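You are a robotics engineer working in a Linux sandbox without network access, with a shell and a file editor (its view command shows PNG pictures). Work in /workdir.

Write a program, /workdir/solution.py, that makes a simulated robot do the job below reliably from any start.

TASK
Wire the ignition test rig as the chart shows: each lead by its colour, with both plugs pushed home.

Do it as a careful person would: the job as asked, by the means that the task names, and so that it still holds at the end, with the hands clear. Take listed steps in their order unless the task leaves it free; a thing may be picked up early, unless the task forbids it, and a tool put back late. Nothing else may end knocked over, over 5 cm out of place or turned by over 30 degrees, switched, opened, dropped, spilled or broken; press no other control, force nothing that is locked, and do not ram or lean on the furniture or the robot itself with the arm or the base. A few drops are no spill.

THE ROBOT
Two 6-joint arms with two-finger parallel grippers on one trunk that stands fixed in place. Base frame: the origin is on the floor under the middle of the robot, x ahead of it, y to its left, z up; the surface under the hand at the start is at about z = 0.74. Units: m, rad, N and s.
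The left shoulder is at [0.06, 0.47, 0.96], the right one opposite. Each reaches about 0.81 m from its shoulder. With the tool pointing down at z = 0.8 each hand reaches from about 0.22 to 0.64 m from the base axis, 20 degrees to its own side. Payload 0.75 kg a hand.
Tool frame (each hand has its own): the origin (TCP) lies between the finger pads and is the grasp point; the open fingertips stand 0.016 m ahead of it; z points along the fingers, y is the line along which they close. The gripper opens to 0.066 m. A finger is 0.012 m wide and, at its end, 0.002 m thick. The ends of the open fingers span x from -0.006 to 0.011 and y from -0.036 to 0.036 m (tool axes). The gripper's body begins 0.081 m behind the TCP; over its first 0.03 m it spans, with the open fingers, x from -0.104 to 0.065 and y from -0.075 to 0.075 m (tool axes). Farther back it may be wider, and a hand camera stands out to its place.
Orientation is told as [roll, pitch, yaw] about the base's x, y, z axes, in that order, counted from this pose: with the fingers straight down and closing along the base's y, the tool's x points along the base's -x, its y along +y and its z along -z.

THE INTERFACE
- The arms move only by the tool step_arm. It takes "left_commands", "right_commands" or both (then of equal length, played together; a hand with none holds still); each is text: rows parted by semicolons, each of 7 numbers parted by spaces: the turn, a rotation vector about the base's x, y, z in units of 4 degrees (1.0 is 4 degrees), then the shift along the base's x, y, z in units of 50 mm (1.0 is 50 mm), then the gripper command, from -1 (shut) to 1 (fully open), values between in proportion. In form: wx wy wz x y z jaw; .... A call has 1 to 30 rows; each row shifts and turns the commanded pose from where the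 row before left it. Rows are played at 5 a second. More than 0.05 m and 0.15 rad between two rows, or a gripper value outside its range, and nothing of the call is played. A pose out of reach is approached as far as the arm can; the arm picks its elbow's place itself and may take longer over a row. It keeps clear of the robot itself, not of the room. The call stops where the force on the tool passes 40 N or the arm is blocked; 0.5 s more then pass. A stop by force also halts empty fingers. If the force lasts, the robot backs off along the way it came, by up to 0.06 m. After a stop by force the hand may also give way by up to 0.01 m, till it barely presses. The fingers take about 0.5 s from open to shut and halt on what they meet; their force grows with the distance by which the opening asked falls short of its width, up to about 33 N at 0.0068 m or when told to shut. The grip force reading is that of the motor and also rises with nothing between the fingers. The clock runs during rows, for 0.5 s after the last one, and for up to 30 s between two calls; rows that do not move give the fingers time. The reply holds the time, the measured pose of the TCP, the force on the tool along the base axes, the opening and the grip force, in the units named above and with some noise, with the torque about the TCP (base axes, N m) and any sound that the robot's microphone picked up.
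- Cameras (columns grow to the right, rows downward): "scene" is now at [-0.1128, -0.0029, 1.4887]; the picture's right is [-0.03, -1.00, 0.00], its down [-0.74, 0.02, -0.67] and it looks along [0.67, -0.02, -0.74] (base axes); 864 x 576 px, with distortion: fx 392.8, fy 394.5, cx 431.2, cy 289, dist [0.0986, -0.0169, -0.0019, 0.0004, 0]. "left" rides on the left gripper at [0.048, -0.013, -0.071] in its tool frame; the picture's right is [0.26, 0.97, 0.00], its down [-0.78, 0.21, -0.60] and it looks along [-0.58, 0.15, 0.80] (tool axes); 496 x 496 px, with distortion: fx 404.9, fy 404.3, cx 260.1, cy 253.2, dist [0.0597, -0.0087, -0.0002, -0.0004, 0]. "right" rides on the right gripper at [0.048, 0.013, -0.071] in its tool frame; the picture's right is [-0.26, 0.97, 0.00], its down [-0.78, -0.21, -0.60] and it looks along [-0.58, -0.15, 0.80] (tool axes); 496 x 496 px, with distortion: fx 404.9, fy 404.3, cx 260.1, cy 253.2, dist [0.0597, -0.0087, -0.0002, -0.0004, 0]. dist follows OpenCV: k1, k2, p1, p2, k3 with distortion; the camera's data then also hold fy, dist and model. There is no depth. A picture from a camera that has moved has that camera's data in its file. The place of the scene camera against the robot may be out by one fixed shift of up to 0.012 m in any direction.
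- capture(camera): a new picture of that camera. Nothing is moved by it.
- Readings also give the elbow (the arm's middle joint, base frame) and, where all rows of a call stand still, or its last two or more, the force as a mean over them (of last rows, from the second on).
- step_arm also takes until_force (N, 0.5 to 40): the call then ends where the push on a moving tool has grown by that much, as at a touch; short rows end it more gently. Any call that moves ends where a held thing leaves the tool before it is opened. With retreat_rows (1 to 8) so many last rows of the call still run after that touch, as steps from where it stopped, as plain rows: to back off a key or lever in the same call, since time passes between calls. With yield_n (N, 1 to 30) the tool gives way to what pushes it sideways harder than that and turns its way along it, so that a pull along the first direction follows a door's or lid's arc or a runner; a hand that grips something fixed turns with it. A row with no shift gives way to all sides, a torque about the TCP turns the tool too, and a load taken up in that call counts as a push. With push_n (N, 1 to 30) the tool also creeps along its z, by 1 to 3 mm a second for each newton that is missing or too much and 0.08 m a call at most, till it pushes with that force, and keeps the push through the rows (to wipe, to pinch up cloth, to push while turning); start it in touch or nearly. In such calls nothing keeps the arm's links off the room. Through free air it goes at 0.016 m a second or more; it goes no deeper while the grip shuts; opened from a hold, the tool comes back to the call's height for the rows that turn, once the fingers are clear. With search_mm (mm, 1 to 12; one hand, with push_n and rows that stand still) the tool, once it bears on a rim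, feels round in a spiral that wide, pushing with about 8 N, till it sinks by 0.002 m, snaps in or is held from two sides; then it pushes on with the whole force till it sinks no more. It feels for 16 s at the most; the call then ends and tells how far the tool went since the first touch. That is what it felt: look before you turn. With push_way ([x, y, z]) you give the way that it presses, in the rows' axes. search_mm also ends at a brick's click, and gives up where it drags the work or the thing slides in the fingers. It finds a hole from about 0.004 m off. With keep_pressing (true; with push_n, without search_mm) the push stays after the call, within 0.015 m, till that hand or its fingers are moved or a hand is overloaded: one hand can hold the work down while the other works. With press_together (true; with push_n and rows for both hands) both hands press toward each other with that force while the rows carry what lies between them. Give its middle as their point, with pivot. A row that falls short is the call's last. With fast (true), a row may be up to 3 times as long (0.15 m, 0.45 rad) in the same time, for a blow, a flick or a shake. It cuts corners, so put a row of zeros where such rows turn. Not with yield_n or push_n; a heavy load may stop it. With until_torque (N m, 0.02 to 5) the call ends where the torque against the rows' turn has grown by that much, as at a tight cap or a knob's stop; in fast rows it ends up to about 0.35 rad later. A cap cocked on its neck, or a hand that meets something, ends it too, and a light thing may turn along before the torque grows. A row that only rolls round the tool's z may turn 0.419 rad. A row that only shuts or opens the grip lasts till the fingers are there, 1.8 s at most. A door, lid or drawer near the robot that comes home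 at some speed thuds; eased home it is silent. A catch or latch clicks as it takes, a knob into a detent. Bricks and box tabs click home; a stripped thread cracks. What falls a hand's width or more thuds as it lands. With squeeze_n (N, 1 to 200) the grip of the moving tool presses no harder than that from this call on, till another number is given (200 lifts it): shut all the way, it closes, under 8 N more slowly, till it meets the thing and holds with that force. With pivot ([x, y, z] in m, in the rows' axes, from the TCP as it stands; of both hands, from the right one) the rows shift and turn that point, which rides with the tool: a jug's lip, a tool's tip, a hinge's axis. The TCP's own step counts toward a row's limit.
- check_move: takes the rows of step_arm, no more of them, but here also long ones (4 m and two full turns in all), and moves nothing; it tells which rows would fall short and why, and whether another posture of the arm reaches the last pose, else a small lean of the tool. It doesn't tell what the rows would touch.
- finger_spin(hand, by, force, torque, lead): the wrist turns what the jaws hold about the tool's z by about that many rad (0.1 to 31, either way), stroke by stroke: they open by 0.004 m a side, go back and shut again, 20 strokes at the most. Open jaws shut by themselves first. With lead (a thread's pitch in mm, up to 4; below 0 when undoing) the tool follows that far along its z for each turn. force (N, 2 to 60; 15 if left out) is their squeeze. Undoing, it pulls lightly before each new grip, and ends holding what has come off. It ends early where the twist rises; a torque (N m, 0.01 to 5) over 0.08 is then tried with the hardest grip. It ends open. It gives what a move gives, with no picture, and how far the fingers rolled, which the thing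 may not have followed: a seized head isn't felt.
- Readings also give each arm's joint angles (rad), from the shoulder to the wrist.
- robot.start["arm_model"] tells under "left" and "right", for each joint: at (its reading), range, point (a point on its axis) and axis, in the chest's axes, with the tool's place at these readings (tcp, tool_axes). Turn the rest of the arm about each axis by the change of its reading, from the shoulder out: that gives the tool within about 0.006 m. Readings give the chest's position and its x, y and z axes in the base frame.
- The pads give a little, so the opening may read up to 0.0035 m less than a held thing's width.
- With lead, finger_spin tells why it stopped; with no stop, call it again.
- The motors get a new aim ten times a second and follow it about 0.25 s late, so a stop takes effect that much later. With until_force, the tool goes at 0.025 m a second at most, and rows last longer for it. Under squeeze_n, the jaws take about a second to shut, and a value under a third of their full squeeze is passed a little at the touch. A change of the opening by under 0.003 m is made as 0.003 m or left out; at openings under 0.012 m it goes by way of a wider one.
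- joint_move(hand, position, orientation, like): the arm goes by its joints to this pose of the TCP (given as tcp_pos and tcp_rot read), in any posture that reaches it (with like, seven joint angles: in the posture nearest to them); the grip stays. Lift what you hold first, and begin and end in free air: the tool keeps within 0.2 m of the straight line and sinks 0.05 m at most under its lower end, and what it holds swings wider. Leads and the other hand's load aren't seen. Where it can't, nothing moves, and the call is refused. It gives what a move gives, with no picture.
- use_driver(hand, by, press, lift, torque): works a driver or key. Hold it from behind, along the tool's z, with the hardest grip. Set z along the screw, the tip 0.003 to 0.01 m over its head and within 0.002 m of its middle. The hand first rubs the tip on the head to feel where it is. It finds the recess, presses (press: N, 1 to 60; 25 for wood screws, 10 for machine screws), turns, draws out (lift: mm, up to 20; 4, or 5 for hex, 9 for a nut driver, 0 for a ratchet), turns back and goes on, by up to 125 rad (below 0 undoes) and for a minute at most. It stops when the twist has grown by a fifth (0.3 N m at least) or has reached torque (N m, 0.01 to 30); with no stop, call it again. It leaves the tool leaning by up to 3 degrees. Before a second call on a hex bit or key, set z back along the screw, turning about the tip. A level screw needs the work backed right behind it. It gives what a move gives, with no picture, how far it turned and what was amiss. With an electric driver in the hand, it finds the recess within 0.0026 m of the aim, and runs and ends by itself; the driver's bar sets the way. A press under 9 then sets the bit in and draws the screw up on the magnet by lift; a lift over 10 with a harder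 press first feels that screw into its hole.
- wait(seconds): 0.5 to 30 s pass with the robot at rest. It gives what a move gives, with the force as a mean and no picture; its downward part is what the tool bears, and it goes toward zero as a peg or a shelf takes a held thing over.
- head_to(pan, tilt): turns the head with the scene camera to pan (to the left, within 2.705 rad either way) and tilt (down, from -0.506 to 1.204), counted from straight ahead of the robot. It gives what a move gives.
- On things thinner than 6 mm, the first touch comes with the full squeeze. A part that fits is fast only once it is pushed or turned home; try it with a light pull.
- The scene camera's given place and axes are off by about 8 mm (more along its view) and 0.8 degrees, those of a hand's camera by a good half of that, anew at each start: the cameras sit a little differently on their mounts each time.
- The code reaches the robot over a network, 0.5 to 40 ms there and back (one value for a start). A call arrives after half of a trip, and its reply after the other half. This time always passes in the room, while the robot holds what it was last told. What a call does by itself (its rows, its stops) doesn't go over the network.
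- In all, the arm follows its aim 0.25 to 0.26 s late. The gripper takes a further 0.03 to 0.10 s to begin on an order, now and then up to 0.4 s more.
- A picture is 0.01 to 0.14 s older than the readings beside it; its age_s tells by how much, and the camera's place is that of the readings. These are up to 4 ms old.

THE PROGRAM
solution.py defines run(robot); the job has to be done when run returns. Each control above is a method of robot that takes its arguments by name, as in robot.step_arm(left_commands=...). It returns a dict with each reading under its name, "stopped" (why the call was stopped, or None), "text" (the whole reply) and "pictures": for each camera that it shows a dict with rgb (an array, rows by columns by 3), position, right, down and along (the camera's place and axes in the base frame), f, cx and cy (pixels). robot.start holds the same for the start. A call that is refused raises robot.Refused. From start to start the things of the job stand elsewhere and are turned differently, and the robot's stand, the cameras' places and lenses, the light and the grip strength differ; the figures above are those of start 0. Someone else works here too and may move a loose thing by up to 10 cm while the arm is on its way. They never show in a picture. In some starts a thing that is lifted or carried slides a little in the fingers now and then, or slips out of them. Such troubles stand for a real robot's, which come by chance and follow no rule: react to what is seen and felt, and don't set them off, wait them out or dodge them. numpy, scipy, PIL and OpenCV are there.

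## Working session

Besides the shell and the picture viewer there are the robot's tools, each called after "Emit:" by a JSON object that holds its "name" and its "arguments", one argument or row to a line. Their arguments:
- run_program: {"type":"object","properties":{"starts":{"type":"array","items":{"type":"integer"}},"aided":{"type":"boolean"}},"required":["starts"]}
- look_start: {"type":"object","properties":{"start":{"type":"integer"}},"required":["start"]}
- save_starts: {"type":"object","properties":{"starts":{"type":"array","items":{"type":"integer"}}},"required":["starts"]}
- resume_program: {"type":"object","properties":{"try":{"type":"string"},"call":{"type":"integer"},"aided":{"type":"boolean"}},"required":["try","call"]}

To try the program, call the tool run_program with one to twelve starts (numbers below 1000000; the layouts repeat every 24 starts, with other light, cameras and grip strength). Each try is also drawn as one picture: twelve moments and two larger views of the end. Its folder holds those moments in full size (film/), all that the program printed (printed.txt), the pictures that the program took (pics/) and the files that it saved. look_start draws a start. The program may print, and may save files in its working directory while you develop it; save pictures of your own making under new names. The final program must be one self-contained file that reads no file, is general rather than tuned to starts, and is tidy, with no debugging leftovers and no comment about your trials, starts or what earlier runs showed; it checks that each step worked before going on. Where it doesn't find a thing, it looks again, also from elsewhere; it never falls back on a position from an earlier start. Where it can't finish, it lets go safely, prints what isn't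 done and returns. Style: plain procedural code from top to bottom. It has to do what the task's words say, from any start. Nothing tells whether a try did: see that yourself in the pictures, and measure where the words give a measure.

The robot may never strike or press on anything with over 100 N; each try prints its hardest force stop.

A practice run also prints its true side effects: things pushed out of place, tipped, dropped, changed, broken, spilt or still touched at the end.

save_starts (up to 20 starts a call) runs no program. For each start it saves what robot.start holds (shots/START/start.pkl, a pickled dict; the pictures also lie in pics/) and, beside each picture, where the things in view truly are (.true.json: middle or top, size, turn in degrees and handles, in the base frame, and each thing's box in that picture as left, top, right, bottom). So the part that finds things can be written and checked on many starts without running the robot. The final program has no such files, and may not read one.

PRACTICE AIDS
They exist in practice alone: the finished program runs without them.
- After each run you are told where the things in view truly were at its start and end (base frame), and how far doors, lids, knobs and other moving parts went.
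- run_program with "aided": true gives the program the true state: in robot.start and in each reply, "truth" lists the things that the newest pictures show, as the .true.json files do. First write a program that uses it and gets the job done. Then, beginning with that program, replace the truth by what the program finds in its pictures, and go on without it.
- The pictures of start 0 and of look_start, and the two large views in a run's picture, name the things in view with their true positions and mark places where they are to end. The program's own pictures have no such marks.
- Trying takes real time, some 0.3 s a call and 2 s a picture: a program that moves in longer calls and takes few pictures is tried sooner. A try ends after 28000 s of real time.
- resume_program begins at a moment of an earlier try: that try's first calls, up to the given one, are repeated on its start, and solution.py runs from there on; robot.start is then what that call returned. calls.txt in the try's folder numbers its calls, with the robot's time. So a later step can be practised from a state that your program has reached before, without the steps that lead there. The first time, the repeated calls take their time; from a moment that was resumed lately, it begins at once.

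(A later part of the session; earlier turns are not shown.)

```bash
cd /workdir; cat src/s4.py src/s5.py
```

```text
# Finding plugs

def colour_maps(rgb, seen, cell):
    """How much each place of a view of the table looks like each lead."""
    rgb = np.where(seen[..., None], rgb / (np.median(rgb[seen], axis=0) + 1), 1).astype(np.float32)
    hue, saturation = hue_and_saturation(rgb)
    maps = {}
    for colour, centre in HUES.items():
        strength = saturation * ramp(np.abs((hue - centre + 180) % 360 - 180), 32, 18)
        full = np.clip(np.sort(strength, axis=None)[-int(1e-4 / cell ** 2)], 0.45, 1.2)
        maps[colour] = ramp(strength, 0.1, 0.85 * full)
    level = cv2.GaussianBlur(rgb.max(-1), (0, 0), 0.0006 / cell)
    disc = cv2.getStructuringElement(cv2.MORPH_ELLIPSE, (int(0.022 / cell) | 1,) * 2)
    ground = cv2.morphologyEx(np.minimum(level, 1.15), cv2.MORPH_CLOSE, disc)
    maps['black'] = ramp(level / (ground + 0.01), 0.85, 0.5) * ramp(saturation, 0.4, 0.25)
    return maps


def plug_template(yaw, cell):
    half = int(0.04 / cell)
    dx, dy = np.mgrid[-half:half + 1, -half:half + 1] * cell
    s = dx * np.cos(yaw) + dy * np.sin(yaw)
    t = np.abs(dy * np.cos(yaw) - dx * np.sin(yaw))

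    def patch(s0, s1, t0, t1):
        inside = ramp(np.minimum(s - s0, s1 - s), -cell / 2, cell / 2) * ramp(np.minimum(t - t0, t1 - t), -cell / 2, cell / 2)
        return inside / inside.sum()

    return (0.7 * patch(-0.013, 0.013, 0.002, 0.0055) + 0.3 * patch(-0.036, -0.013, -1, 0.0025)
            - 0.4 * patch(-0.02, 0.014, 0.008, 0.012) - 0.3 * patch(0.017, 0.036, 0.002, 0.007)
            - 0.2 * patch(0.028, 0.038, -1, 0.004) - 0.3 * patch(-0.034, -0.018, 0.0055, 0.008)).astype(np.float32)


def plug_candidates(member, grid, cell, count):
    """The places in a colour map that look most like a lying plug, best first."""
    yaws = np.radians(np.arange(-180, 180, 7.5))
    scores = np.array([filtered(member, plug_template(yaw, cell)) for yaw in yaws])
    best, which = scores.max(0), scores.argmax(0)
    found = []
    while len(found) < count and best.max() > 0.2:
        spot = np.unravel_index(best.argmax(), best.shape)
        found.append({'place': grid[spot], 'yaw': yaws[which[spot]], 'score': float(best[spot])})
        offset, way = grid - grid[spot], heading(yaws[which[spot]])
        best[np.linalg.norm(offset - np.clip(offset @ way, -0.025, 0.012)[..., None] * way, axis=-1) < 0.011] = 0
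    return found


def table_maps(bot, view, centre, halves, cell):
    """Colour maps of the table before the rig, without the plugs that are home."""
    axes = level_axes(bot['rig']['yaw'])
    box = np.array(list(itertools.product((-0.04, 0.0), (-0.008, 0.008), (-0.008, 0.008)))) @ axes
    view = covered(view, *(socket_place(bot['rig'], number) + box for number in bot['home']))
    grid, rgb, seen = flat_view(view, np.r_[centre[:2], LYING], np.eye(3), halves, cell)
    seen &= (grid - bot['rig']['centre']) @ axes[0] < -0.004
    seen[0, 0] = True
    return grid, colour_maps(rgb, seen, cell)


def plug_axis(state):
    """A plug's state is its middle, its yaw and its pitch."""
    return np.cos(state[4]) * heading(state[3]) + np.sin(state[4]) * UP


def plug_outline(view, state):
    """Outline points of a plug with their neighbours, points inside them, and which of them its own barrel leaves in sight."""
    axis = plug_axis(state)
    to_eye = view['eye'] - state[:3]
    facing = to_eye - axis * (to_eye @ axis)
    distance = np.linalg.norm(facing)
    facing = facing / distance
    across = np.cross(axis, facing)
    flip = 0.0 if to_eye @ axis < 0 else np.pi
    rows = []
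    for side in (1, -1):
        for s0, s1, r0, r1, count in ((REAR + 0.002, FRONT - 0.002, BARREL, BARREL, 12), (TAIL + 0.001, REAR - 0.003, 0.0028, 0.0038, 6),
                                      (TIP - 0.007, TIP - 0.002, PIN, PIN, 4)):
            flare = (r1 - r0) / (s1 - s0)
            s, r = np.linspace(s0, s1, count), np.linspace(r0, r1, count)
            graze = side * np.arccos(np.clip((r + flare * (to_eye @ axis - s)) / distance, -1, 1))
            rows += list(np.c_[s, r, graze, s + 0.0002, r + 0.0002 * flare, graze, s])
    rim = BARREL - 0.0003
    rows += [(FRONT, rim, a, FRONT, rim, a + 0.02, FRONT - 0.004) for a in flip + np.linspace(-1.0, 1.0, 9)]
    rows += [(REAR, rim, a, REAR, rim, a + 0.02, REAR + 0.004) for a in flip + np.array([-2.1, -1.9, 1.9, 2.1])]
    rows = np.array(rows)
    points = [state[:3] + np.outer(s, axis) + np.outer(r * np.cos(a), facing) + np.outer(r * np.sin(a), across)
              for s, r, a in (rows[:, :3].T, rows[:, 3:6].T)]
    end = state[:3] + (TIP - PIN) * axis
    sight = unit(view['eye'] - end)
    onward = unit(axis - sight * (axis @ sight))
    angles = np.linspace(-0.8, 0.8, 7)
    dome = [end + PIN * (np.outer(np.cos(a), onward) + np.outer(np.sin(a), across)) for a in (angles, angles + 0.02)]
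    inner = np.vstack([state[:3] + np.outer(rows[:, 6], axis), np.tile(end, (len(angles), 1))])
    points = np.concatenate([points, dome], axis=1)
    beyond, back = (points[0] - state[:3]) @ axis - FRONT, points[0] - view['eye']
    crossing = points[0] - back * (beyond / np.maximum(back @ axis, 1e-6))[:, None] - state[:3] - FRONT * axis
    return points, inner, (beyond < 0.001) | (np.linalg.norm(crossing, axis=1) > BARREL + 0.0003)


def fit_plug(view, start, expected, spread, reaches):
    """Fits a plug's outline to the edges in a picture, held near an expected state; gives the share of the outline found."""
    state, steps = np.array(start, float), np.array([1e-5] * 3 + [1e-3] * 2)
    for reach in reaches:
        points, inner, shown = plug_outline(view, state)
        pixels, normals = outward(view, points, inner)
        edges, strength = find_edges(view['rgb'], pixels, normals, reach, any_step)
        shown &= visible(view, pixels)
        weight = ramp(strength, 0.03, 0.1) * shown

        def misses(s):
            return np.r_[((project(view, plug_outline(view, s)[0][0]) - edges) * normals).sum(1) * weight, 0.3 * (s - expected) / spread]

        for _ in range(4):
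            now = misses(state)
            trust = np.r_[1 / np.hypot(1, now[:-5] / max(0.4, reach / 6)), np.ones(5)]
            slopes = np.array([misses(state + step) - now for step in np.diag(steps)]).T
            state = state - steps * np.linalg.lstsq(slopes * trust[:, None], now * trust, rcond=None)[0]
    return state, np.sum((np.abs(misses(state)[:-5]) < 0.8) & (weight > 0.3)) / max(shown.sum(), 20)


def see_plug(bot, hand, colour, near, within):
    """The state of the lying plug of a colour that the hand's camera shows near a place, or None."""
    view = hand_look(bot, hand)
    grid, maps = table_maps(bot, view, near, (0.08, 0.08), 0.001)
    best, best_share = None, 0.5
    for plug in plug_candidates(maps[colour], grid, 0.001, 3):
        if np.linalg.norm((plug['place'] - near)[:2]) < within:
            for yaw in (plug['yaw'], wrap(plug['yaw'] + np.pi)):
                start = np.r_[plug['place'], yaw, 0.0]
                state, share = fit_plug(view, start, start, np.array([0.01, 0.01, 0.0015, 0.3, 0.03]), (10, 6, 3, 2, 2))
                say('    fit', colour, 'score %.2f share %.2f' % (plug['score'], share), mm(state[:3]), state[3:].round(3), level=2)  #D
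                if share > best_share:
                    best, best_share = state, share
    say('  plug', colour, 'share %.2f' % best_share, best is not None and (mm(best[:3] - near), best[3:].round(2).tolist()))  #D
    sketch(bot, view, np.r_[near, 0, 0] if best is None else best, 'plug')  #D
    return best


def likeness(view, colour):
    """How much each pixel of a hand's picture looks like a plug of this colour, with the table taken as grey."""
    rgb = cv2.GaussianBlur(view['rgb'], (0, 0), 1.0)
    rgb = rgb / (np.median(rgb[:120].reshape(-1, 3), axis=0) + 1)
    hue, saturation = hue_and_saturation(rgb)
    if colour == 'black':
        return (ramp(saturation, 0.45, 0.25) * ramp(rgb.mean(-1), 1.0, 0.75)).astype(np.float32)
    return (ramp(saturation, 0.12, 0.3) * ramp(np.abs((hue - HUES[colour] + 180) % 360 - 180), 36, 18)).astype(np.float32)


def see_held(view, grip, opening):
    """Refits the plug between the fingers; the view and the state are told in the frame of the grip."""
    frame = attitude(0, grip['lean'], 0)
    view = covered(view, finger_corners(np.sign(view['eye'][1]), opening + 0.001, 0.055, 0.0006) @ frame.T)
    smooth, member = cv2.GaussianBlur(view['rgb'], (0, 0), 1.2), likeness(view, grip['colour'])
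    shifts = np.array(list(itertools.product(np.arange(-0.009, 0.0091, 0.0005), [-0.0005, 0, 0.0005], np.arange(-0.005, 0.0051, 0.0005))))
    starts = []
    for pitch in np.arange(-0.4, 0.41, 0.04):
        state = grip['state'] + [0, 0, 0, 0, pitch]
        points, inner, _ = plug_outline(view, state)
        along = (points[0] - state[:3]) @ plug_axis(state)
        weight = np.where(along > FRONT + 0.001, 0, np.where(along > FRONT - 0.001, 3, 1))
        normals = outward(view, points, inner)[1]
        pixels = project(view, points[0] + shifts[:, None])
        edge = ramp(any_step(sample(smooth, pixels - 2 * normals), sample(smooth, pixels + 2 * normals)), 0.02, 0.2)
        inside, outside = sample(member, pixels - 3 * normals), sample(member, pixels + 3 * normals)
        score = ((edge * inside + inside - 0.5 * outside - 0.7) * visible(view, pixels) * weight).mean(1)
        score -= 0.01 * np.hypot(np.linalg.norm(shifts / [0.003, 0.001, 0.0015], axis=1), pitch / 0.06)
        starts.append((score.max(), state + np.r_[shifts[score.argmax()], 0, 0]))
    start = max(starts, key=lambda entry: entry[0])[1]
    return fit_plug(view, start, grip['state'], np.array([0.004, 0.0004, 0.002, 0.015, 0.06]), (4, 3, 2, 2))


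# Choosing hands and postures

def effort(bot, hand, place, axes, elbow):
    """How awkward a pose is for an arm that should keep its elbow bent so much: 0 if easy, infinite if out of reach."""
    shoulder = np.array(bot['model'][hand]['point'][1]) + bot['reading']['chest position']
    if np.linalg.norm(place - 0.2 * axes[:, 2] - shoulder) > 0.6:
        return np.inf
    q, works = posture(bot, hand, place, axes)
    if not works or q[2] < 0.45:
        return np.inf
    wrist = min(abs(q[4]), abs(q[4] - bot['offsets'][hand][4]))
    return (max(elbow - q[2], 0) / 0.12) ** 2 + (max(0.32 - wrist, 0) / 0.12) ** 2


def clearance(bot, place, axes, opening):
    """The least gap between the gripper and the rig."""
    fingers = [finger_corners(side, opening, length) for side in (1, -1) for length in (0.015, 0.03, 0.045, 0.06)]
    body = list(itertools.product((-0.104, 0.065), (-0.075, 0.075), (-0.081, -0.11)))
    points = place + np.vstack(fingers + [body]) @ axes.T
    behind = (points - bot['rig']['centre']) @ heading(bot['rig']['yaw'])
    return min(np.maximum(-behind, points[:, 2] - BLOCK_TOP).min(), np.maximum(0.065 - behind, points[:, 2] - PARTS_TOP).min())


def plan_push(bot, hand, number, lean):
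    """The cost and the best roll for pushing a plug into a socket."""
    key = (hand, number, lean)
    if key not in bot['pushes']:
        rig, options = bot['rig'], []
        for roll in np.array([0, -0.15, 0.15, -0.3, 0.3, -0.45, -0.6]) * SIDE[hand]:
            axes = attitude(rig['yaw'], lean, roll)
            seated = socket_place(rig, number) - FRONT * heading(rig['yaw']) - axes @ GRASP
            cost = max(effort(bot, hand, seated - back * heading(rig['yaw']), axes, 1.0) for back in (0, 0.03))
            options.append((cost + 2 * abs(roll) + 4 * (lean - LEANS[0]), roll))
        bot['pushes'][key] = min(options)
    return bot['pushes'][key]


def plan_grasp(bot, hand, place, yaw, lean):
    """The cost and the best roll for grasping or laying down a plug on the table."""
    best = (np.inf, 0.0)
    for roll in (0, -0.1, 0.1, -0.2, 0.2):
        if 25 * roll ** 2 < best[0]:
            axes = attitude(yaw, lean, roll)
            tcp = np.r_[place[:2], LYING] - axes @ GRASP
            gap = clearance(bot, tcp, axes, 0.024)
            if gap > 0.002:
                best = min(best, (effort(bot, hand, tcp, axes, 0.7) + 25 * roll ** 2 + 2 * ramp(gap, 0.01, 0.002), roll))
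    return best


def clutter(table, place, yaw, along, across):
    """How much of two strips beside a plug's axis is taken up by leads."""
    s, t = np.meshgrid(np.linspace(*along, 9), np.r_[np.linspace(*across, 4), -np.linspace(*across, 4)])
    points = place + s[..., None] * heading(yaw) + t[..., None] * heading(yaw + np.pi / 2)
    return float(sample(table['busy'], ((points - table['origin']) / table['cell'])[..., 1::-1]).mean())


def look_at_table(bot):
    """The loose plugs of each colour, and a map of what is taken up by leads."""
    cell, face = 0.0015, bot['rig']['centre'][0]
    view = head_look(bot)
    grid, maps = table_maps(bot, view, np.array([(0.2 + face + 0.03) / 2, 0.0]), ((face + 0.03 - 0.2) / 2, 0.6), cell)
    plugs = {colour: plug_candidates(maps[colour], grid, cell, 5) if open_sockets(bot, colour) else [] for colour in CHART}
    return {'plugs': plugs, 'busy': np.max(list(maps.values()), axis=0).astype(np.float32), 'origin': grid[0, 0], 'cell': cell, 'view': view}


def open_sockets(bot, colour):
    return [number for number in CHART[colour] if number not in bot['home']]


def setbacks(bot, colour, place):
    return sum(c == colour and np.linalg.norm((place - p)[:2]) < 0.02 for c, p in bot['setbacks'])


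def plan_relay(bot, table, colour, plug, number, takers):
    """The best way to lay a plug where a hand that can reach its socket can take it up."""
    rig = bot['rig']
    cost, hand, lean = min((plan_grasp(bot, hand, plug['place'], plug['yaw'], lean)[0] + abs(lean - 0.4), hand, lean)
                           for hand in SIDE for lean in (0.4, 0.55, 0.15, -0.15))
    best = {'cost': np.inf}
    if cost == np.inf:
        return best
    anchors = [socket_place(rig, other) for other in CHART[colour] if other in bot['home']]
    spots = []
    for x, y in itertools.product(np.arange(0.30, rig['centre'][0] - 0.075, 0.02), np.arange(-0.4, 0.41, 0.02)):
        spot = np.array([x, y, LYING])
        price = (8 * clutter(table, spot, rig['yaw'], (-0.03, 0.03), (0.0, 0.022)) + 3 * abs(y - socket_place(rig, number)[1])
                 + 3 * np.linalg.norm(spot - plug['place']) + 5 * abs(rig['centre'][0] - 0.13 - x))
        if all(np.linalg.norm(spot - anchor) < 0.2 for anchor in anchors) and np.linalg.norm(spot - plug['place']) > 0.03:
            spots.append((price, spot))
    for price, spot in sorted(spots, key=lambda entry: entry[0]):
        if cost + price < best['cost']:
            laying, roll = plan_grasp(bot, hand, spot, rig['yaw'], lean)
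            if cost + price + laying < best['cost']:
                price += laying + 2 * min(plan_grasp(bot, taker, spot, rig['yaw'], taker_lean)[0] + extra for extra, taker, taker_lean in takers)
                if cost + price < best['cost']:
                    best = {'cost': cost + price, 'hand': hand, 'lean': lean, 'spot': spot, 'roll': roll}
    return best


def plan_job(bot, table, colour, plug, number):
    """The cheapest way to get a plug into a socket, or else nearer to it."""
    pushes = [(*plan_push(bot, hand, number, lean), hand, lean) for hand in SIDE for lean in LEANS]
    least = min(push[0] for push in pushes)
    best = {'cost': np.inf}
    for cost, roll, hand, lean in pushes:
        if cost - least < best['cost']:
            cost += plan_grasp(bot, hand, plug['place'], plug['yaw'], lean)[0] - least
            if cost < best['cost']:
                best = {'cost': cost, 'hand': hand, 'lean': lean, 'roll': roll}
    if best['cost'] > 3:
        relay = plan_relay(bot, table, colour, plug, number, [(c - least, hand, lean) for c, _, hand, lean in pushes if c < least + 2])
        best = min(best, dict(relay, cost=relay['cost'] + 1.5), key=lambda job: job['cost'])
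    return dict(best, colour=colour, plug=plug, socket=number)


def choose_job(bot, table):
    """The next plug to take: one that is plain to see and free to grasp, of the lead in hand if there is one."""
    rig, options = bot['rig'], []
    loose = {}
    for colour in CHART:
        ranked = sorted(table['plugs'][colour], key=lambda plug: 0.15 * setbacks(bot, colour, plug['place']) - plug['score'])
        loose[colour] = sorted(ranked[:len(open_sockets(bot, colour))], key=lambda plug: -plug['place'][1])
    for colour, plugs in loose.items():
        sockets = open_sockets(bot, colour)
        left, right = (socket_place(rig, number)[1] for number in CHART[colour])
        buried = sum(right - 0.02 < other['place'][1] < left + 0.02 and other['place'][0] > rig['centre'][0] - 0.17
                     for c in CHART if c != colour for other in loose[c])
        for plug, number in zip(plugs, sockets) if len(plugs) == 2 else itertools.product(plugs, sockets):
            cost = 8 * clutter(table, plug['place'], plug['yaw'], (-0.008, 0.008), (0.010, 0.017))
            cost += 6 * ramp(plug['score'], 0.6, 0.2) + 2 * setbacks(bot, colour, plug['place']) - 2 * (colour == bot['last'])
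            if len(sockets) == 2:
                towards_partner = (socket_place(rig, number)[1] - plug['place'][1]) * (1 if number == sockets[1] else -1)
                cost += 1 + 0.7 * buried + 4 * ramp(towards_partner, 0.02, 0.1)
            options.append((cost, colour, plug, number))
    best = {'cost': np.inf}
    for cost, colour, plug, number in sorted(options, key=lambda option: option[0]):
        if cost < best['cost']:
            job = plan_job(bot, table, colour, plug, number)
            say('  option', colour, number, mm(plug['place']), 'yaw %.2f score %.2f base %.2f job %.2f' % (plug['yaw'], plug['score'], cost, job['cost']), job.get('hand'), 'spot' in job, level=2)  #D
            best = min(best, dict(job, cost=job['cost'] + cost), key=lambda option: option['cost'])
    return best if best['cost'] < np.inf else None
```

```bash
cd /workdir; cat src/s6.py src/dbg.py dev/build.py dev/lg.sh dev/vv.py dev/ed.py; ls runs dev
```

```text
# Handling plugs

def holding(bot, hand):
    return 0.007 < width(bot, hand) < 0.0125


def let_go(bot, hand):
    """Opens the fingers a little and draws them back along themselves."""
    set_jaws(bot, hand, 0.024)
    place, axes = pose(bot, hand)
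    move(bot, hand, place - 0.035 * unit(axes[:, 2] - UP), axes, 0.1)


def touch_down(bot, hand, point, goal):
    """Lowers the hand till it touches the table, and takes the weight off again."""
    pressed = creep(bot, hand, point, goal, -UP, 0.012)
    nudge(bot, hand, (pressed + 0.002) * UP)
    return pressed > 0


def pick(bot, job):
    """Looks at a plug from close by and grasps it; returns how it sits in the fingers, or None."""
    hand, colour, lean = job['hand'], job['colour'], job['lean']
    state = np.r_[job['plug']['place'], job['plug']['yaw'], 0.0]
    set_jaws(bot, hand, 0.036)
    for stage, height in enumerate((0.07, 0.035, 0.018)):
        cost, roll = plan_grasp(bot, hand, state[:3], state[3], lean)
        if cost > 8:
            say('  no grasp')  #D
            return None
        axes = attitude(state[3], lean, roll)
        place = state[:3] + height * UP - axes @ GRASP
        if stage == 0:
            arrived = travel(bot, hand, place - 0.015 * heading(state[3]), axes, 0.85)
        elif stage == 1:
            set_jaws(bot, hand, 0.024)
            arrived = settle(bot, hand, place + 0.035 * UP, axes, 0.02) and settle(bot, hand, place, axes)
            continue
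        else:
            arrived = arrived and move(bot, hand, place, axes, 0.1)
        state = see_plug(bot, hand, colour, state[:3], 0.035 if stage == 0 else 0.008) if arrived else None
        if state is None:
            say('  not seen', arrived)  #D
            return None
    if abs(wrap(state[3] - np.arctan2(-axes[0, 1], axes[1, 1]))) > 0.25:
        return None
    touched = touch_down(bot, hand, GRASP, state[:3])
    place, axes = pose(bot, hand)
    lowest = min((place + finger_corners(side, 0.024, 0) @ axes.T)[:, 2].min() for side in (1, -1))
    set_jaws(bot, hand, 0.0)
    say('  shut', width(bot, hand), 'touched', touched, 'lowest', mm(lowest), 'seen', mm(state[:3]), 'grasp', mm(tool_point(bot, hand, GRASP)), 'roll', roll)  #D
    if not holding(bot, hand):
        let_go(bot, hand)
        return None
    place, axes = pose(bot, hand)
    to_grip = attitude(0, lean, 0) @ axes.T
    middle = to_grip @ (np.r_[state[:2], lowest + BARREL] - place)
    return {'colour': colour, 'lean': lean, 'state': np.array([middle[0], 0.0, middle[2], 0.0, np.arcsin((to_grip @ heading(state[3]))[2])])}


def held_point(grip, along):
    """A point on the held plug's axis, in the tool's frame."""
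    return (grip['state'][:3] + along * plug_axis(grip['state'])) @ attitude(0, grip['lean'], 0)


def carry(bot, hand, place, axes):
    """Lifts the held plug over the other leads and brings it to a pose, keeping away from the rig; False if it did not get there."""
    here, now = pose(bot, hand)
    ahead = heading(bot['rig']['yaw'])
    lifted = np.r_[here[:2], 0.805]
    too_near = (lifted - bot['rig']['centre']) @ ahead + 0.07
    for stop, stop_axes in [(lifted, now)] + [(lifted - too_near * ahead, now)] * int(too_near > 0.005):
        if not (move(bot, hand, stop, stop_axes, 0.12) and holding(bot, hand)):
            return False
    return travel(bot, hand, place, axes, 0.8, 0.004, 0.12) and holding(bot, hand)


def lay_down(bot, hand, grip, spot, axes):
    """Lowers the held plug to a spot on the table and lets go."""
    middle = held_point(grip, 0)
    if holding(bot, hand) and carry(bot, hand, np.r_[spot[:2], LYING + 0.015] - axes @ middle, axes):
        touch_down(bot, hand, middle, np.r_[spot[:2], LYING])
    let_go(bot, hand)


def approach(bot, hand, point, goal, axes, beyond):
    """Lines a point of the tool up before a place on the rig's front and creeps to it; returns what creep does, or None if stopped."""
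    ahead = heading(bot['rig']['yaw'])
    if not (settle(bot, hand, goal - 0.024 * ahead - axes @ point, axes, 0.003, 0.1) and holding(bot, hand)):
        return None
    move(bot, hand, goal - 0.013 * ahead - axes @ point, axes, 0.1)
    return creep(bot, hand, point, goal, ahead, beyond)


def take_aim(bot, hand, grip, hole, axes):
    """Touches the rig's front with the pin above a socket, then looks at both; returns the grip and the hole's place, or None."""
    ahead, frame = heading(bot['rig']['yaw']), attitude(0, grip['lean'], 0)
    tip = held_point(grip, TIP)
    if not approach(bot, hand, tip, hole + 0.009 * UP, axes, 0.012):
        return None
    touch_place, touch_axes = pose(bot, hand)
    say('  touched', mm(touch_place + touch_axes @ tip - hole))  #D
    hole = hole + ((touch_place + touch_axes @ tip - hole) @ ahead) * ahead
    move(bot, hand, touch_place - 0.014 * ahead, axes, 0.1)
    aside = axes @ (np.array([0, 0.35 * (bot['mount'][hand][1] - 0.013 * SIDE[hand]), -0.004]) @ frame)
    if not (settle(bot, hand, hole - 0.014 * ahead + aside - axes @ tip, axes, 0.0025, 0.1) and holding(bot, hand)):
        return None
    view = tool_look(bot, hand)
    grip_view = carried(view, np.zeros(3), frame)
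    state, share = see_held(grip_view, grip, width(bot, hand))
    say('  held share %.2f' % share, mm(state[:3]), state[3:].round(3), 'expected', mm(grip['state'][:3]), grip['state'][3:].round(3))  #D
    sketch(bot, grip_view, state, 'held', (grip, width(bot, hand)))  #D
    if share > 0.4:
        grip = dict(grip, state=state)
    hole = hole + ((touch_place + touch_axes @ held_point(grip, TIP) - hole) @ ahead) * ahead
    outline = plug_outline(grip_view, grip['state'])[0][0] @ frame
    view = carried(covered(without_fingers(view, width(bot, hand)), outline), *pose(bot, hand))
    rings = find_rings(view, hole, bot['rig']['yaw'], (0.006, 0.006), bot['ring'][hand], 5000.0)
    say('  ring', [(mm(c - hole), round(s, 2)) for c, s in rings])  #D
    rings = [(share, centre) for centre, share in rings if share > 0.2 and np.linalg.norm(centre - hole) < 0.01]
    return grip, max(rings, key=lambda ring: ring[0])[1] if rings else hole


def push(bot, hand, tip, hole, pressed):
    """Pushes straight on with a growing force, then eases off; returns whether the plug snapped in, and how deep it went."""
    ahead = heading(bot['rig']['yaw'])
    q = read_joints(bot, hand)
    jacobian = forward(bot, hand, q + bot['offsets'][hand])[2]
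    per_metre = damped_solve(jacobian, np.r_[ahead, 0, 0, 0])
    per_newton = jacobian.T @ np.r_[ahead, np.cross(pose(bot, hand)[1] @ tip, ahead)] / STIFFNESS
    start = depth = (tool_point(bot, hand, tip) - hole) @ ahead
    sent, snapped = pressed * per_metre, False
    for force in (2, 4, 6, 8, 10, 12, 14, 15.5, 17, 18.5, 20, 21.5, 23, 24.5, 26):
        wanted = (depth - start + 0.0005) * per_metre + force * per_newton
        free = play_path(bot, hand, [q + sent, q + wanted])
        sent, was_in = wanted, snapped
        depth = (tool_point(bot, hand, tip) - hole) @ ahead
        snapped = snapped or 'snap' in bot['reading']['text']
        say('    push', force, mm(tool_point(bot, hand, tip) - hole), bot['reading'][hand + '_force'], width(bot, hand), snapped, level=2)  #D
        stuck = force >= 8 and depth < min(0.00025 * force, 0.004) and not snapped
        if not free or was_in or stuck or np.linalg.norm(bot['reading'][hand + '_force']) > 36:
            break
    if free:
        play_path(bot, hand, np.linspace(q + sent, read_joints(bot, hand) - bot['lag'][hand], 4))
        bot['lag'][hand] = np.zeros(6)
    say('  pushed', force, 'depth', mm(depth), 'snapped', snapped)  #D
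    return snapped, depth


def insert(bot, hand, grip, number, roll):
    """Brings the held plug to a socket and pushes it home; True once it has snapped in."""
    yaw = bot['rig']['yaw']
    ahead, left, _ = level_axes(yaw)
    hole = socket_place(bot['rig'], number)
    axes = attitude(yaw, grip['lean'], roll)
    if not carry(bot, hand, hole - 0.04 * ahead + 0.009 * UP - axes @ held_point(grip, TIP), axes):
        return False
    for sideways, upward in AIMS:
        aim = take_aim(bot, hand, grip, hole, axes)
        if aim is None:
            return False
        grip, hole = aim
        tell_truth(bot, hand, grip, number)  #D
        tip = held_point(grip, TIP)
        axes = attitude(yaw, grip['lean'] - np.clip(grip['state'][4], -0.2, 0.05), roll)
        pressed = approach(bot, hand, tip, hole + sideways * left + upward * UP, axes, -0.0003)
        if pressed is None:
            return False
        say('  at hole', mm(tool_point(bot, hand, tip) - hole), 'pressed', mm(pressed), 'q', read_joints(bot, hand).round(2))  #D
        for _ in range(4):
            snapped, depth = push(bot, hand, tip, hole, pressed)
            tell_truth(bot, hand, grip, number)  #D
            if snapped:
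                return True
            if depth < 0.004:
                break
            pressed = 0.0
        place, now = pose(bot, hand)
        move(bot, hand, place - (0.015 + max(depth, 0)) * ahead, now, 0.05)
    return False


def do_job(bot, job):
    """Takes a plug to its socket, or to the spot where it is handed on; True if that worked."""
    hand = job['hand']
    grip = pick(bot, job)
    if grip is None:
        return False
    axes = attitude(bot['rig']['yaw'], job['lean'], job['roll'])
    if 'spot' in job:
        lay_down(bot, hand, grip, job['spot'], axes)
        return True
    if insert(bot, hand, grip, job['socket'], job['roll']):
        bot['home'].add(job['socket'])
        let_go(bot, hand)
        return True
    spot = socket_place(bot['rig'], job['socket']) - 0.11 * heading(bot['rig']['yaw'])
    lay_down(bot, hand, grip, spot, attitude(bot['rig']['yaw'], job['lean'], plan_grasp(bot, hand, spot, bot['rig']['yaw'], job['lean'])[1]))
    return False


def wire(bot):
    for _ in range(MOST_JOBS):
        if len(bot['home']) == len(SOCKETS):
            break
        checkpoint(bot)  #D
        table = look_at_table(bot)
        job = choose_job(bot, table)
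        sketch_table(bot, table)  #D
        if job is None:
            break
        say('JOB', job['colour'], job['socket'], job['hand'], 'lean', job['lean'], 'roll', job['roll'], 'from', mm(job['plug']['place']), 'yaw %.2f score %.2f' % (job['plug']['yaw'], job['plug']['score']), 'cost %.1f' % job['cost'], 'relay to %s' % mm(job['spot']) if 'spot' in job else '')  #D
        bot['last'] = job['colour']
        if not do_job(bot, job):
            say('SETBACK')  #D
            bot['setbacks'].append((job['colour'], job['plug']['place']))


def run(robot):
    bot = {'robot': robot, 'reading': robot.start, 'model': robot.start['arm_model'],
           'opening': dict.fromkeys(SIDE, FULL_OPENING), 'lag': dict.fromkeys(SIDE, np.zeros(6)),
           'offsets': dict.fromkeys(SIDE, np.zeros(6)), 'mount': dict.fromkeys(SIDE, np.zeros(3)), 'head': (np.zeros(3), np.eye(3)),
           'home': set(), 'setbacks': [], 'pushes': {}, 'last': None}
    resumed = restore(bot)  #D
    if resumed: wire(bot)  #D
    elif locate_rig(bot):  #D
        wire(bot)
    for hand in SIDE:
        park(bot, hand)
    missing = [f'{colour} lead to {SOCKETS[number]}' for colour in CHART for number in open_sockets(bot, colour)]
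    print('Not done: ' + '; '.join(missing) if missing else 'All five leads are wired and every plug is home.')


RESUME = None
LOG = []
def mm(v):
    return np.round(np.asarray(v) * 1000, 1).tolist()
BOT = {}
def say(*a, level=1):
    line = '[%d] ' % BOT['b']['calls'] + ' '.join(str(x) for x in a)
    with open('log.txt', 'a') as f: f.write(line + '\n')
def note_sounds(bot, hand):
    r = bot['reading']
    extra = [l for l in r['text'].split('\n') if l.strip() and not l.startswith(('left', 'right', 'chest', 'head', 'time', 'stops so far'))]
    if r['stopped']: say('STOP', hand, r['stopped'], mm(pose(bot, hand)[0]), r[hand + '_force'])
    elif extra: say('   text', extra)
def restore(bot):
    BOT['b'] = bot; bot['calls'] = 0
    if RESUME:
        bot.update(pickle.load(open(RESUME, 'rb')) if isinstance(RESUME, str) else pickle.loads(RESUME))
        return True
def checkpoint(bot):
    pickle.dump({k: v for k, v in bot.items() if k not in ('robot', 'reading')}, open('state%04d.pkl' % bot['calls'], 'wb'))
def sketch(bot, view, state, tag, extra=None):
    pickle.dump((dict(view, rgb=view['rgb'].astype(np.uint8), clear=view['clear'].astype(np.uint8), extra=extra), state), open('v%04d_%s_%d.pkl' % (bot['calls'], tag, len(os.listdir('.'))), 'wb'))
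def sketch_table(bot, table):
    view = table['view']
    pickle.dump((dict(view, rgb=view['rgb'].astype(np.uint8), clear=None), table['plugs'], bot['rig'], set(bot['home']), bot['reading'].get('truth')), open('t%04d.pkl' % bot['calls'], 'wb'))
def tell_truth(bot, hand, grip, number):
    if 'truth' not in bot['reading']: return
    r = bot['robot'].wait(seconds=0.5); bot['calls'] += 1
    middle = tool_point(bot, hand, held_point(grip, 0))
    things = [t for t in r.get('truth', []) if 'plug' in t['name']]
    if things:
        t = min(things, key=lambda t: np.linalg.norm(t['centre'] - middle))
        axis = pose(bot, hand)[1] @ unit(held_point(grip, 1) - held_point(grip, 0))
        say('  truth', mm(t['centre']), '-believed', mm(t['centre'] - middle), 'yaw', t['yaw'] + 90, round(np.degrees(np.arctan2(axis[1], axis[0])), 1), 'tilt', t['tilt'], round(np.degrees(np.arcsin(axis[2])), 1), t.get('foot_top_z'))
import sys,re,glob
# build.py [final] [resume-state-file]
src=''.join(open(f).read() for f in sorted(glob.glob('/workdir/src/s[0-9].py')))
if 'final' in sys.argv:
    out=[]
    for l in src.split('\n'):
        if l.endswith('#D'):
            if l.strip().startswith('elif locate_rig'): out.append('    if locate_rig(bot):')
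            continue
        out.append(l)
    src='\n'.join(out)
else:
    dbg=open('/workdir/src/dbg.py').read()
    if len(sys.argv)>1: dbg=dbg.replace('RESUME = None','RESUME = %r'%open(sys.argv[1],'rb').read())
    src+=dbg
    open('/workdir/dev/sol.py','w').write(src)
open('/workdir/solution.py','w').write(src)
compile(src,'solution.py','exec')
#!/bin/bash
# lg.sh run first last [all]
f=$(ls -d /workdir/runs/$1* | head -1)/log.txt
awk -v a=${2:-0} -v b=${3:-99999} '{n=substr($1,2)+0; if(n>=a&&n<=b)print}' $f | grep -v "stops so far" | sed 's/np.float64//g; s/, /,/g' | { if [ -z "$4" ]; then grep -vE "creep|push [0-9]|option|  fit |heard: snap"; else cat; fi; } | cut -c1-${W:-200}
import sys,pickle,glob; sys.path.insert(0,'/workdir/dev')
import sol; from sol import *
from util import *
# vv.py run tag cols size zoom call...
run,tag,cols,size,z=sys.argv[1],sys.argv[2],int(sys.argv[3]),int(sys.argv[4]),float(sys.argv[5])
fs=sorted(glob.glob(f'/workdir/runs/{run}*/v*_{tag}_*.pkl'),key=lambda f:int(f.split('_')[-1][:-4]))
calls=[int(c) for c in sys.argv[6:]]
ims=[];last=None
for f in fs:
    n=int(f.split('/v')[-1][:4])
    if (calls and n not in calls) or n==last: continue
    last=n
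    v,s=pickle.load(open(f,'rb')); v['rgb']=v['rgb'].astype(np.float32); v['clear']=v['clear'].astype(np.float32)
    P,I,sh=plug_outline(v,s); px=project(v,P[0])
    g=200/np.percentile(v['rgb'],97)
    im=crop(v,px,size,z,cols=sh&visible(v,px),gain=g*1.2); cv2.putText(im,str(n),(4,14),0,0.5,(0,255,255),1); ims.append(im)
sheet(ims,cols)
def sub(f,a,b):
    s=open('/workdir/src/'+f).read(); assert s.count(a)==1,(f,a,s.count(a)); open('/workdir/src/'+f,'w').write(s.replace(a,b))
def between(f,a,b,new):
    s=open('/workdir/src/'+f).read(); i=s.index(a); j=s.index(b,i+1) if b else len(s); open('/workdir/src/'+f,'w').write(s[:i]+new+s[j:])
dev:
a.png
b.png
base.py
build.py
cal0.pkl
cal12.pkl
cal21.pkl
cal9.pkl
cam.py
e0.py
e1.py
e10.py
e11.py
e2.py
e3.py
e4.py
e5.py
e6.py
e7.py
e8.py
e9.py
ed.py
kin.py
lg.sh
m0.png
m12.png
m16.png
m4.png
m8.png
mA.png
mm.py
mont.py
see.sh
sol.py
t1.py
t10.py
t11.py
t12.py
t13.py
t14.py
t15.py
t2.py
t20.py
t21.py
t22.py
t3.py
t4.py
t5.py
t6.py
t7.py
t8.py
t9.py
util.py
vv.py

runs:
002_start1
004_start0
005_start0
006_start0
007_start0
008_start0
009_start0
010_start0
011_start0
012_start0
012_start1
012_start2
013_start0
014_start0
015_start5
016_start5
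017_start0
018_start0
019_start0
019_start12
019_start21
019_start9
020_start0
021_start0
021_start9
```

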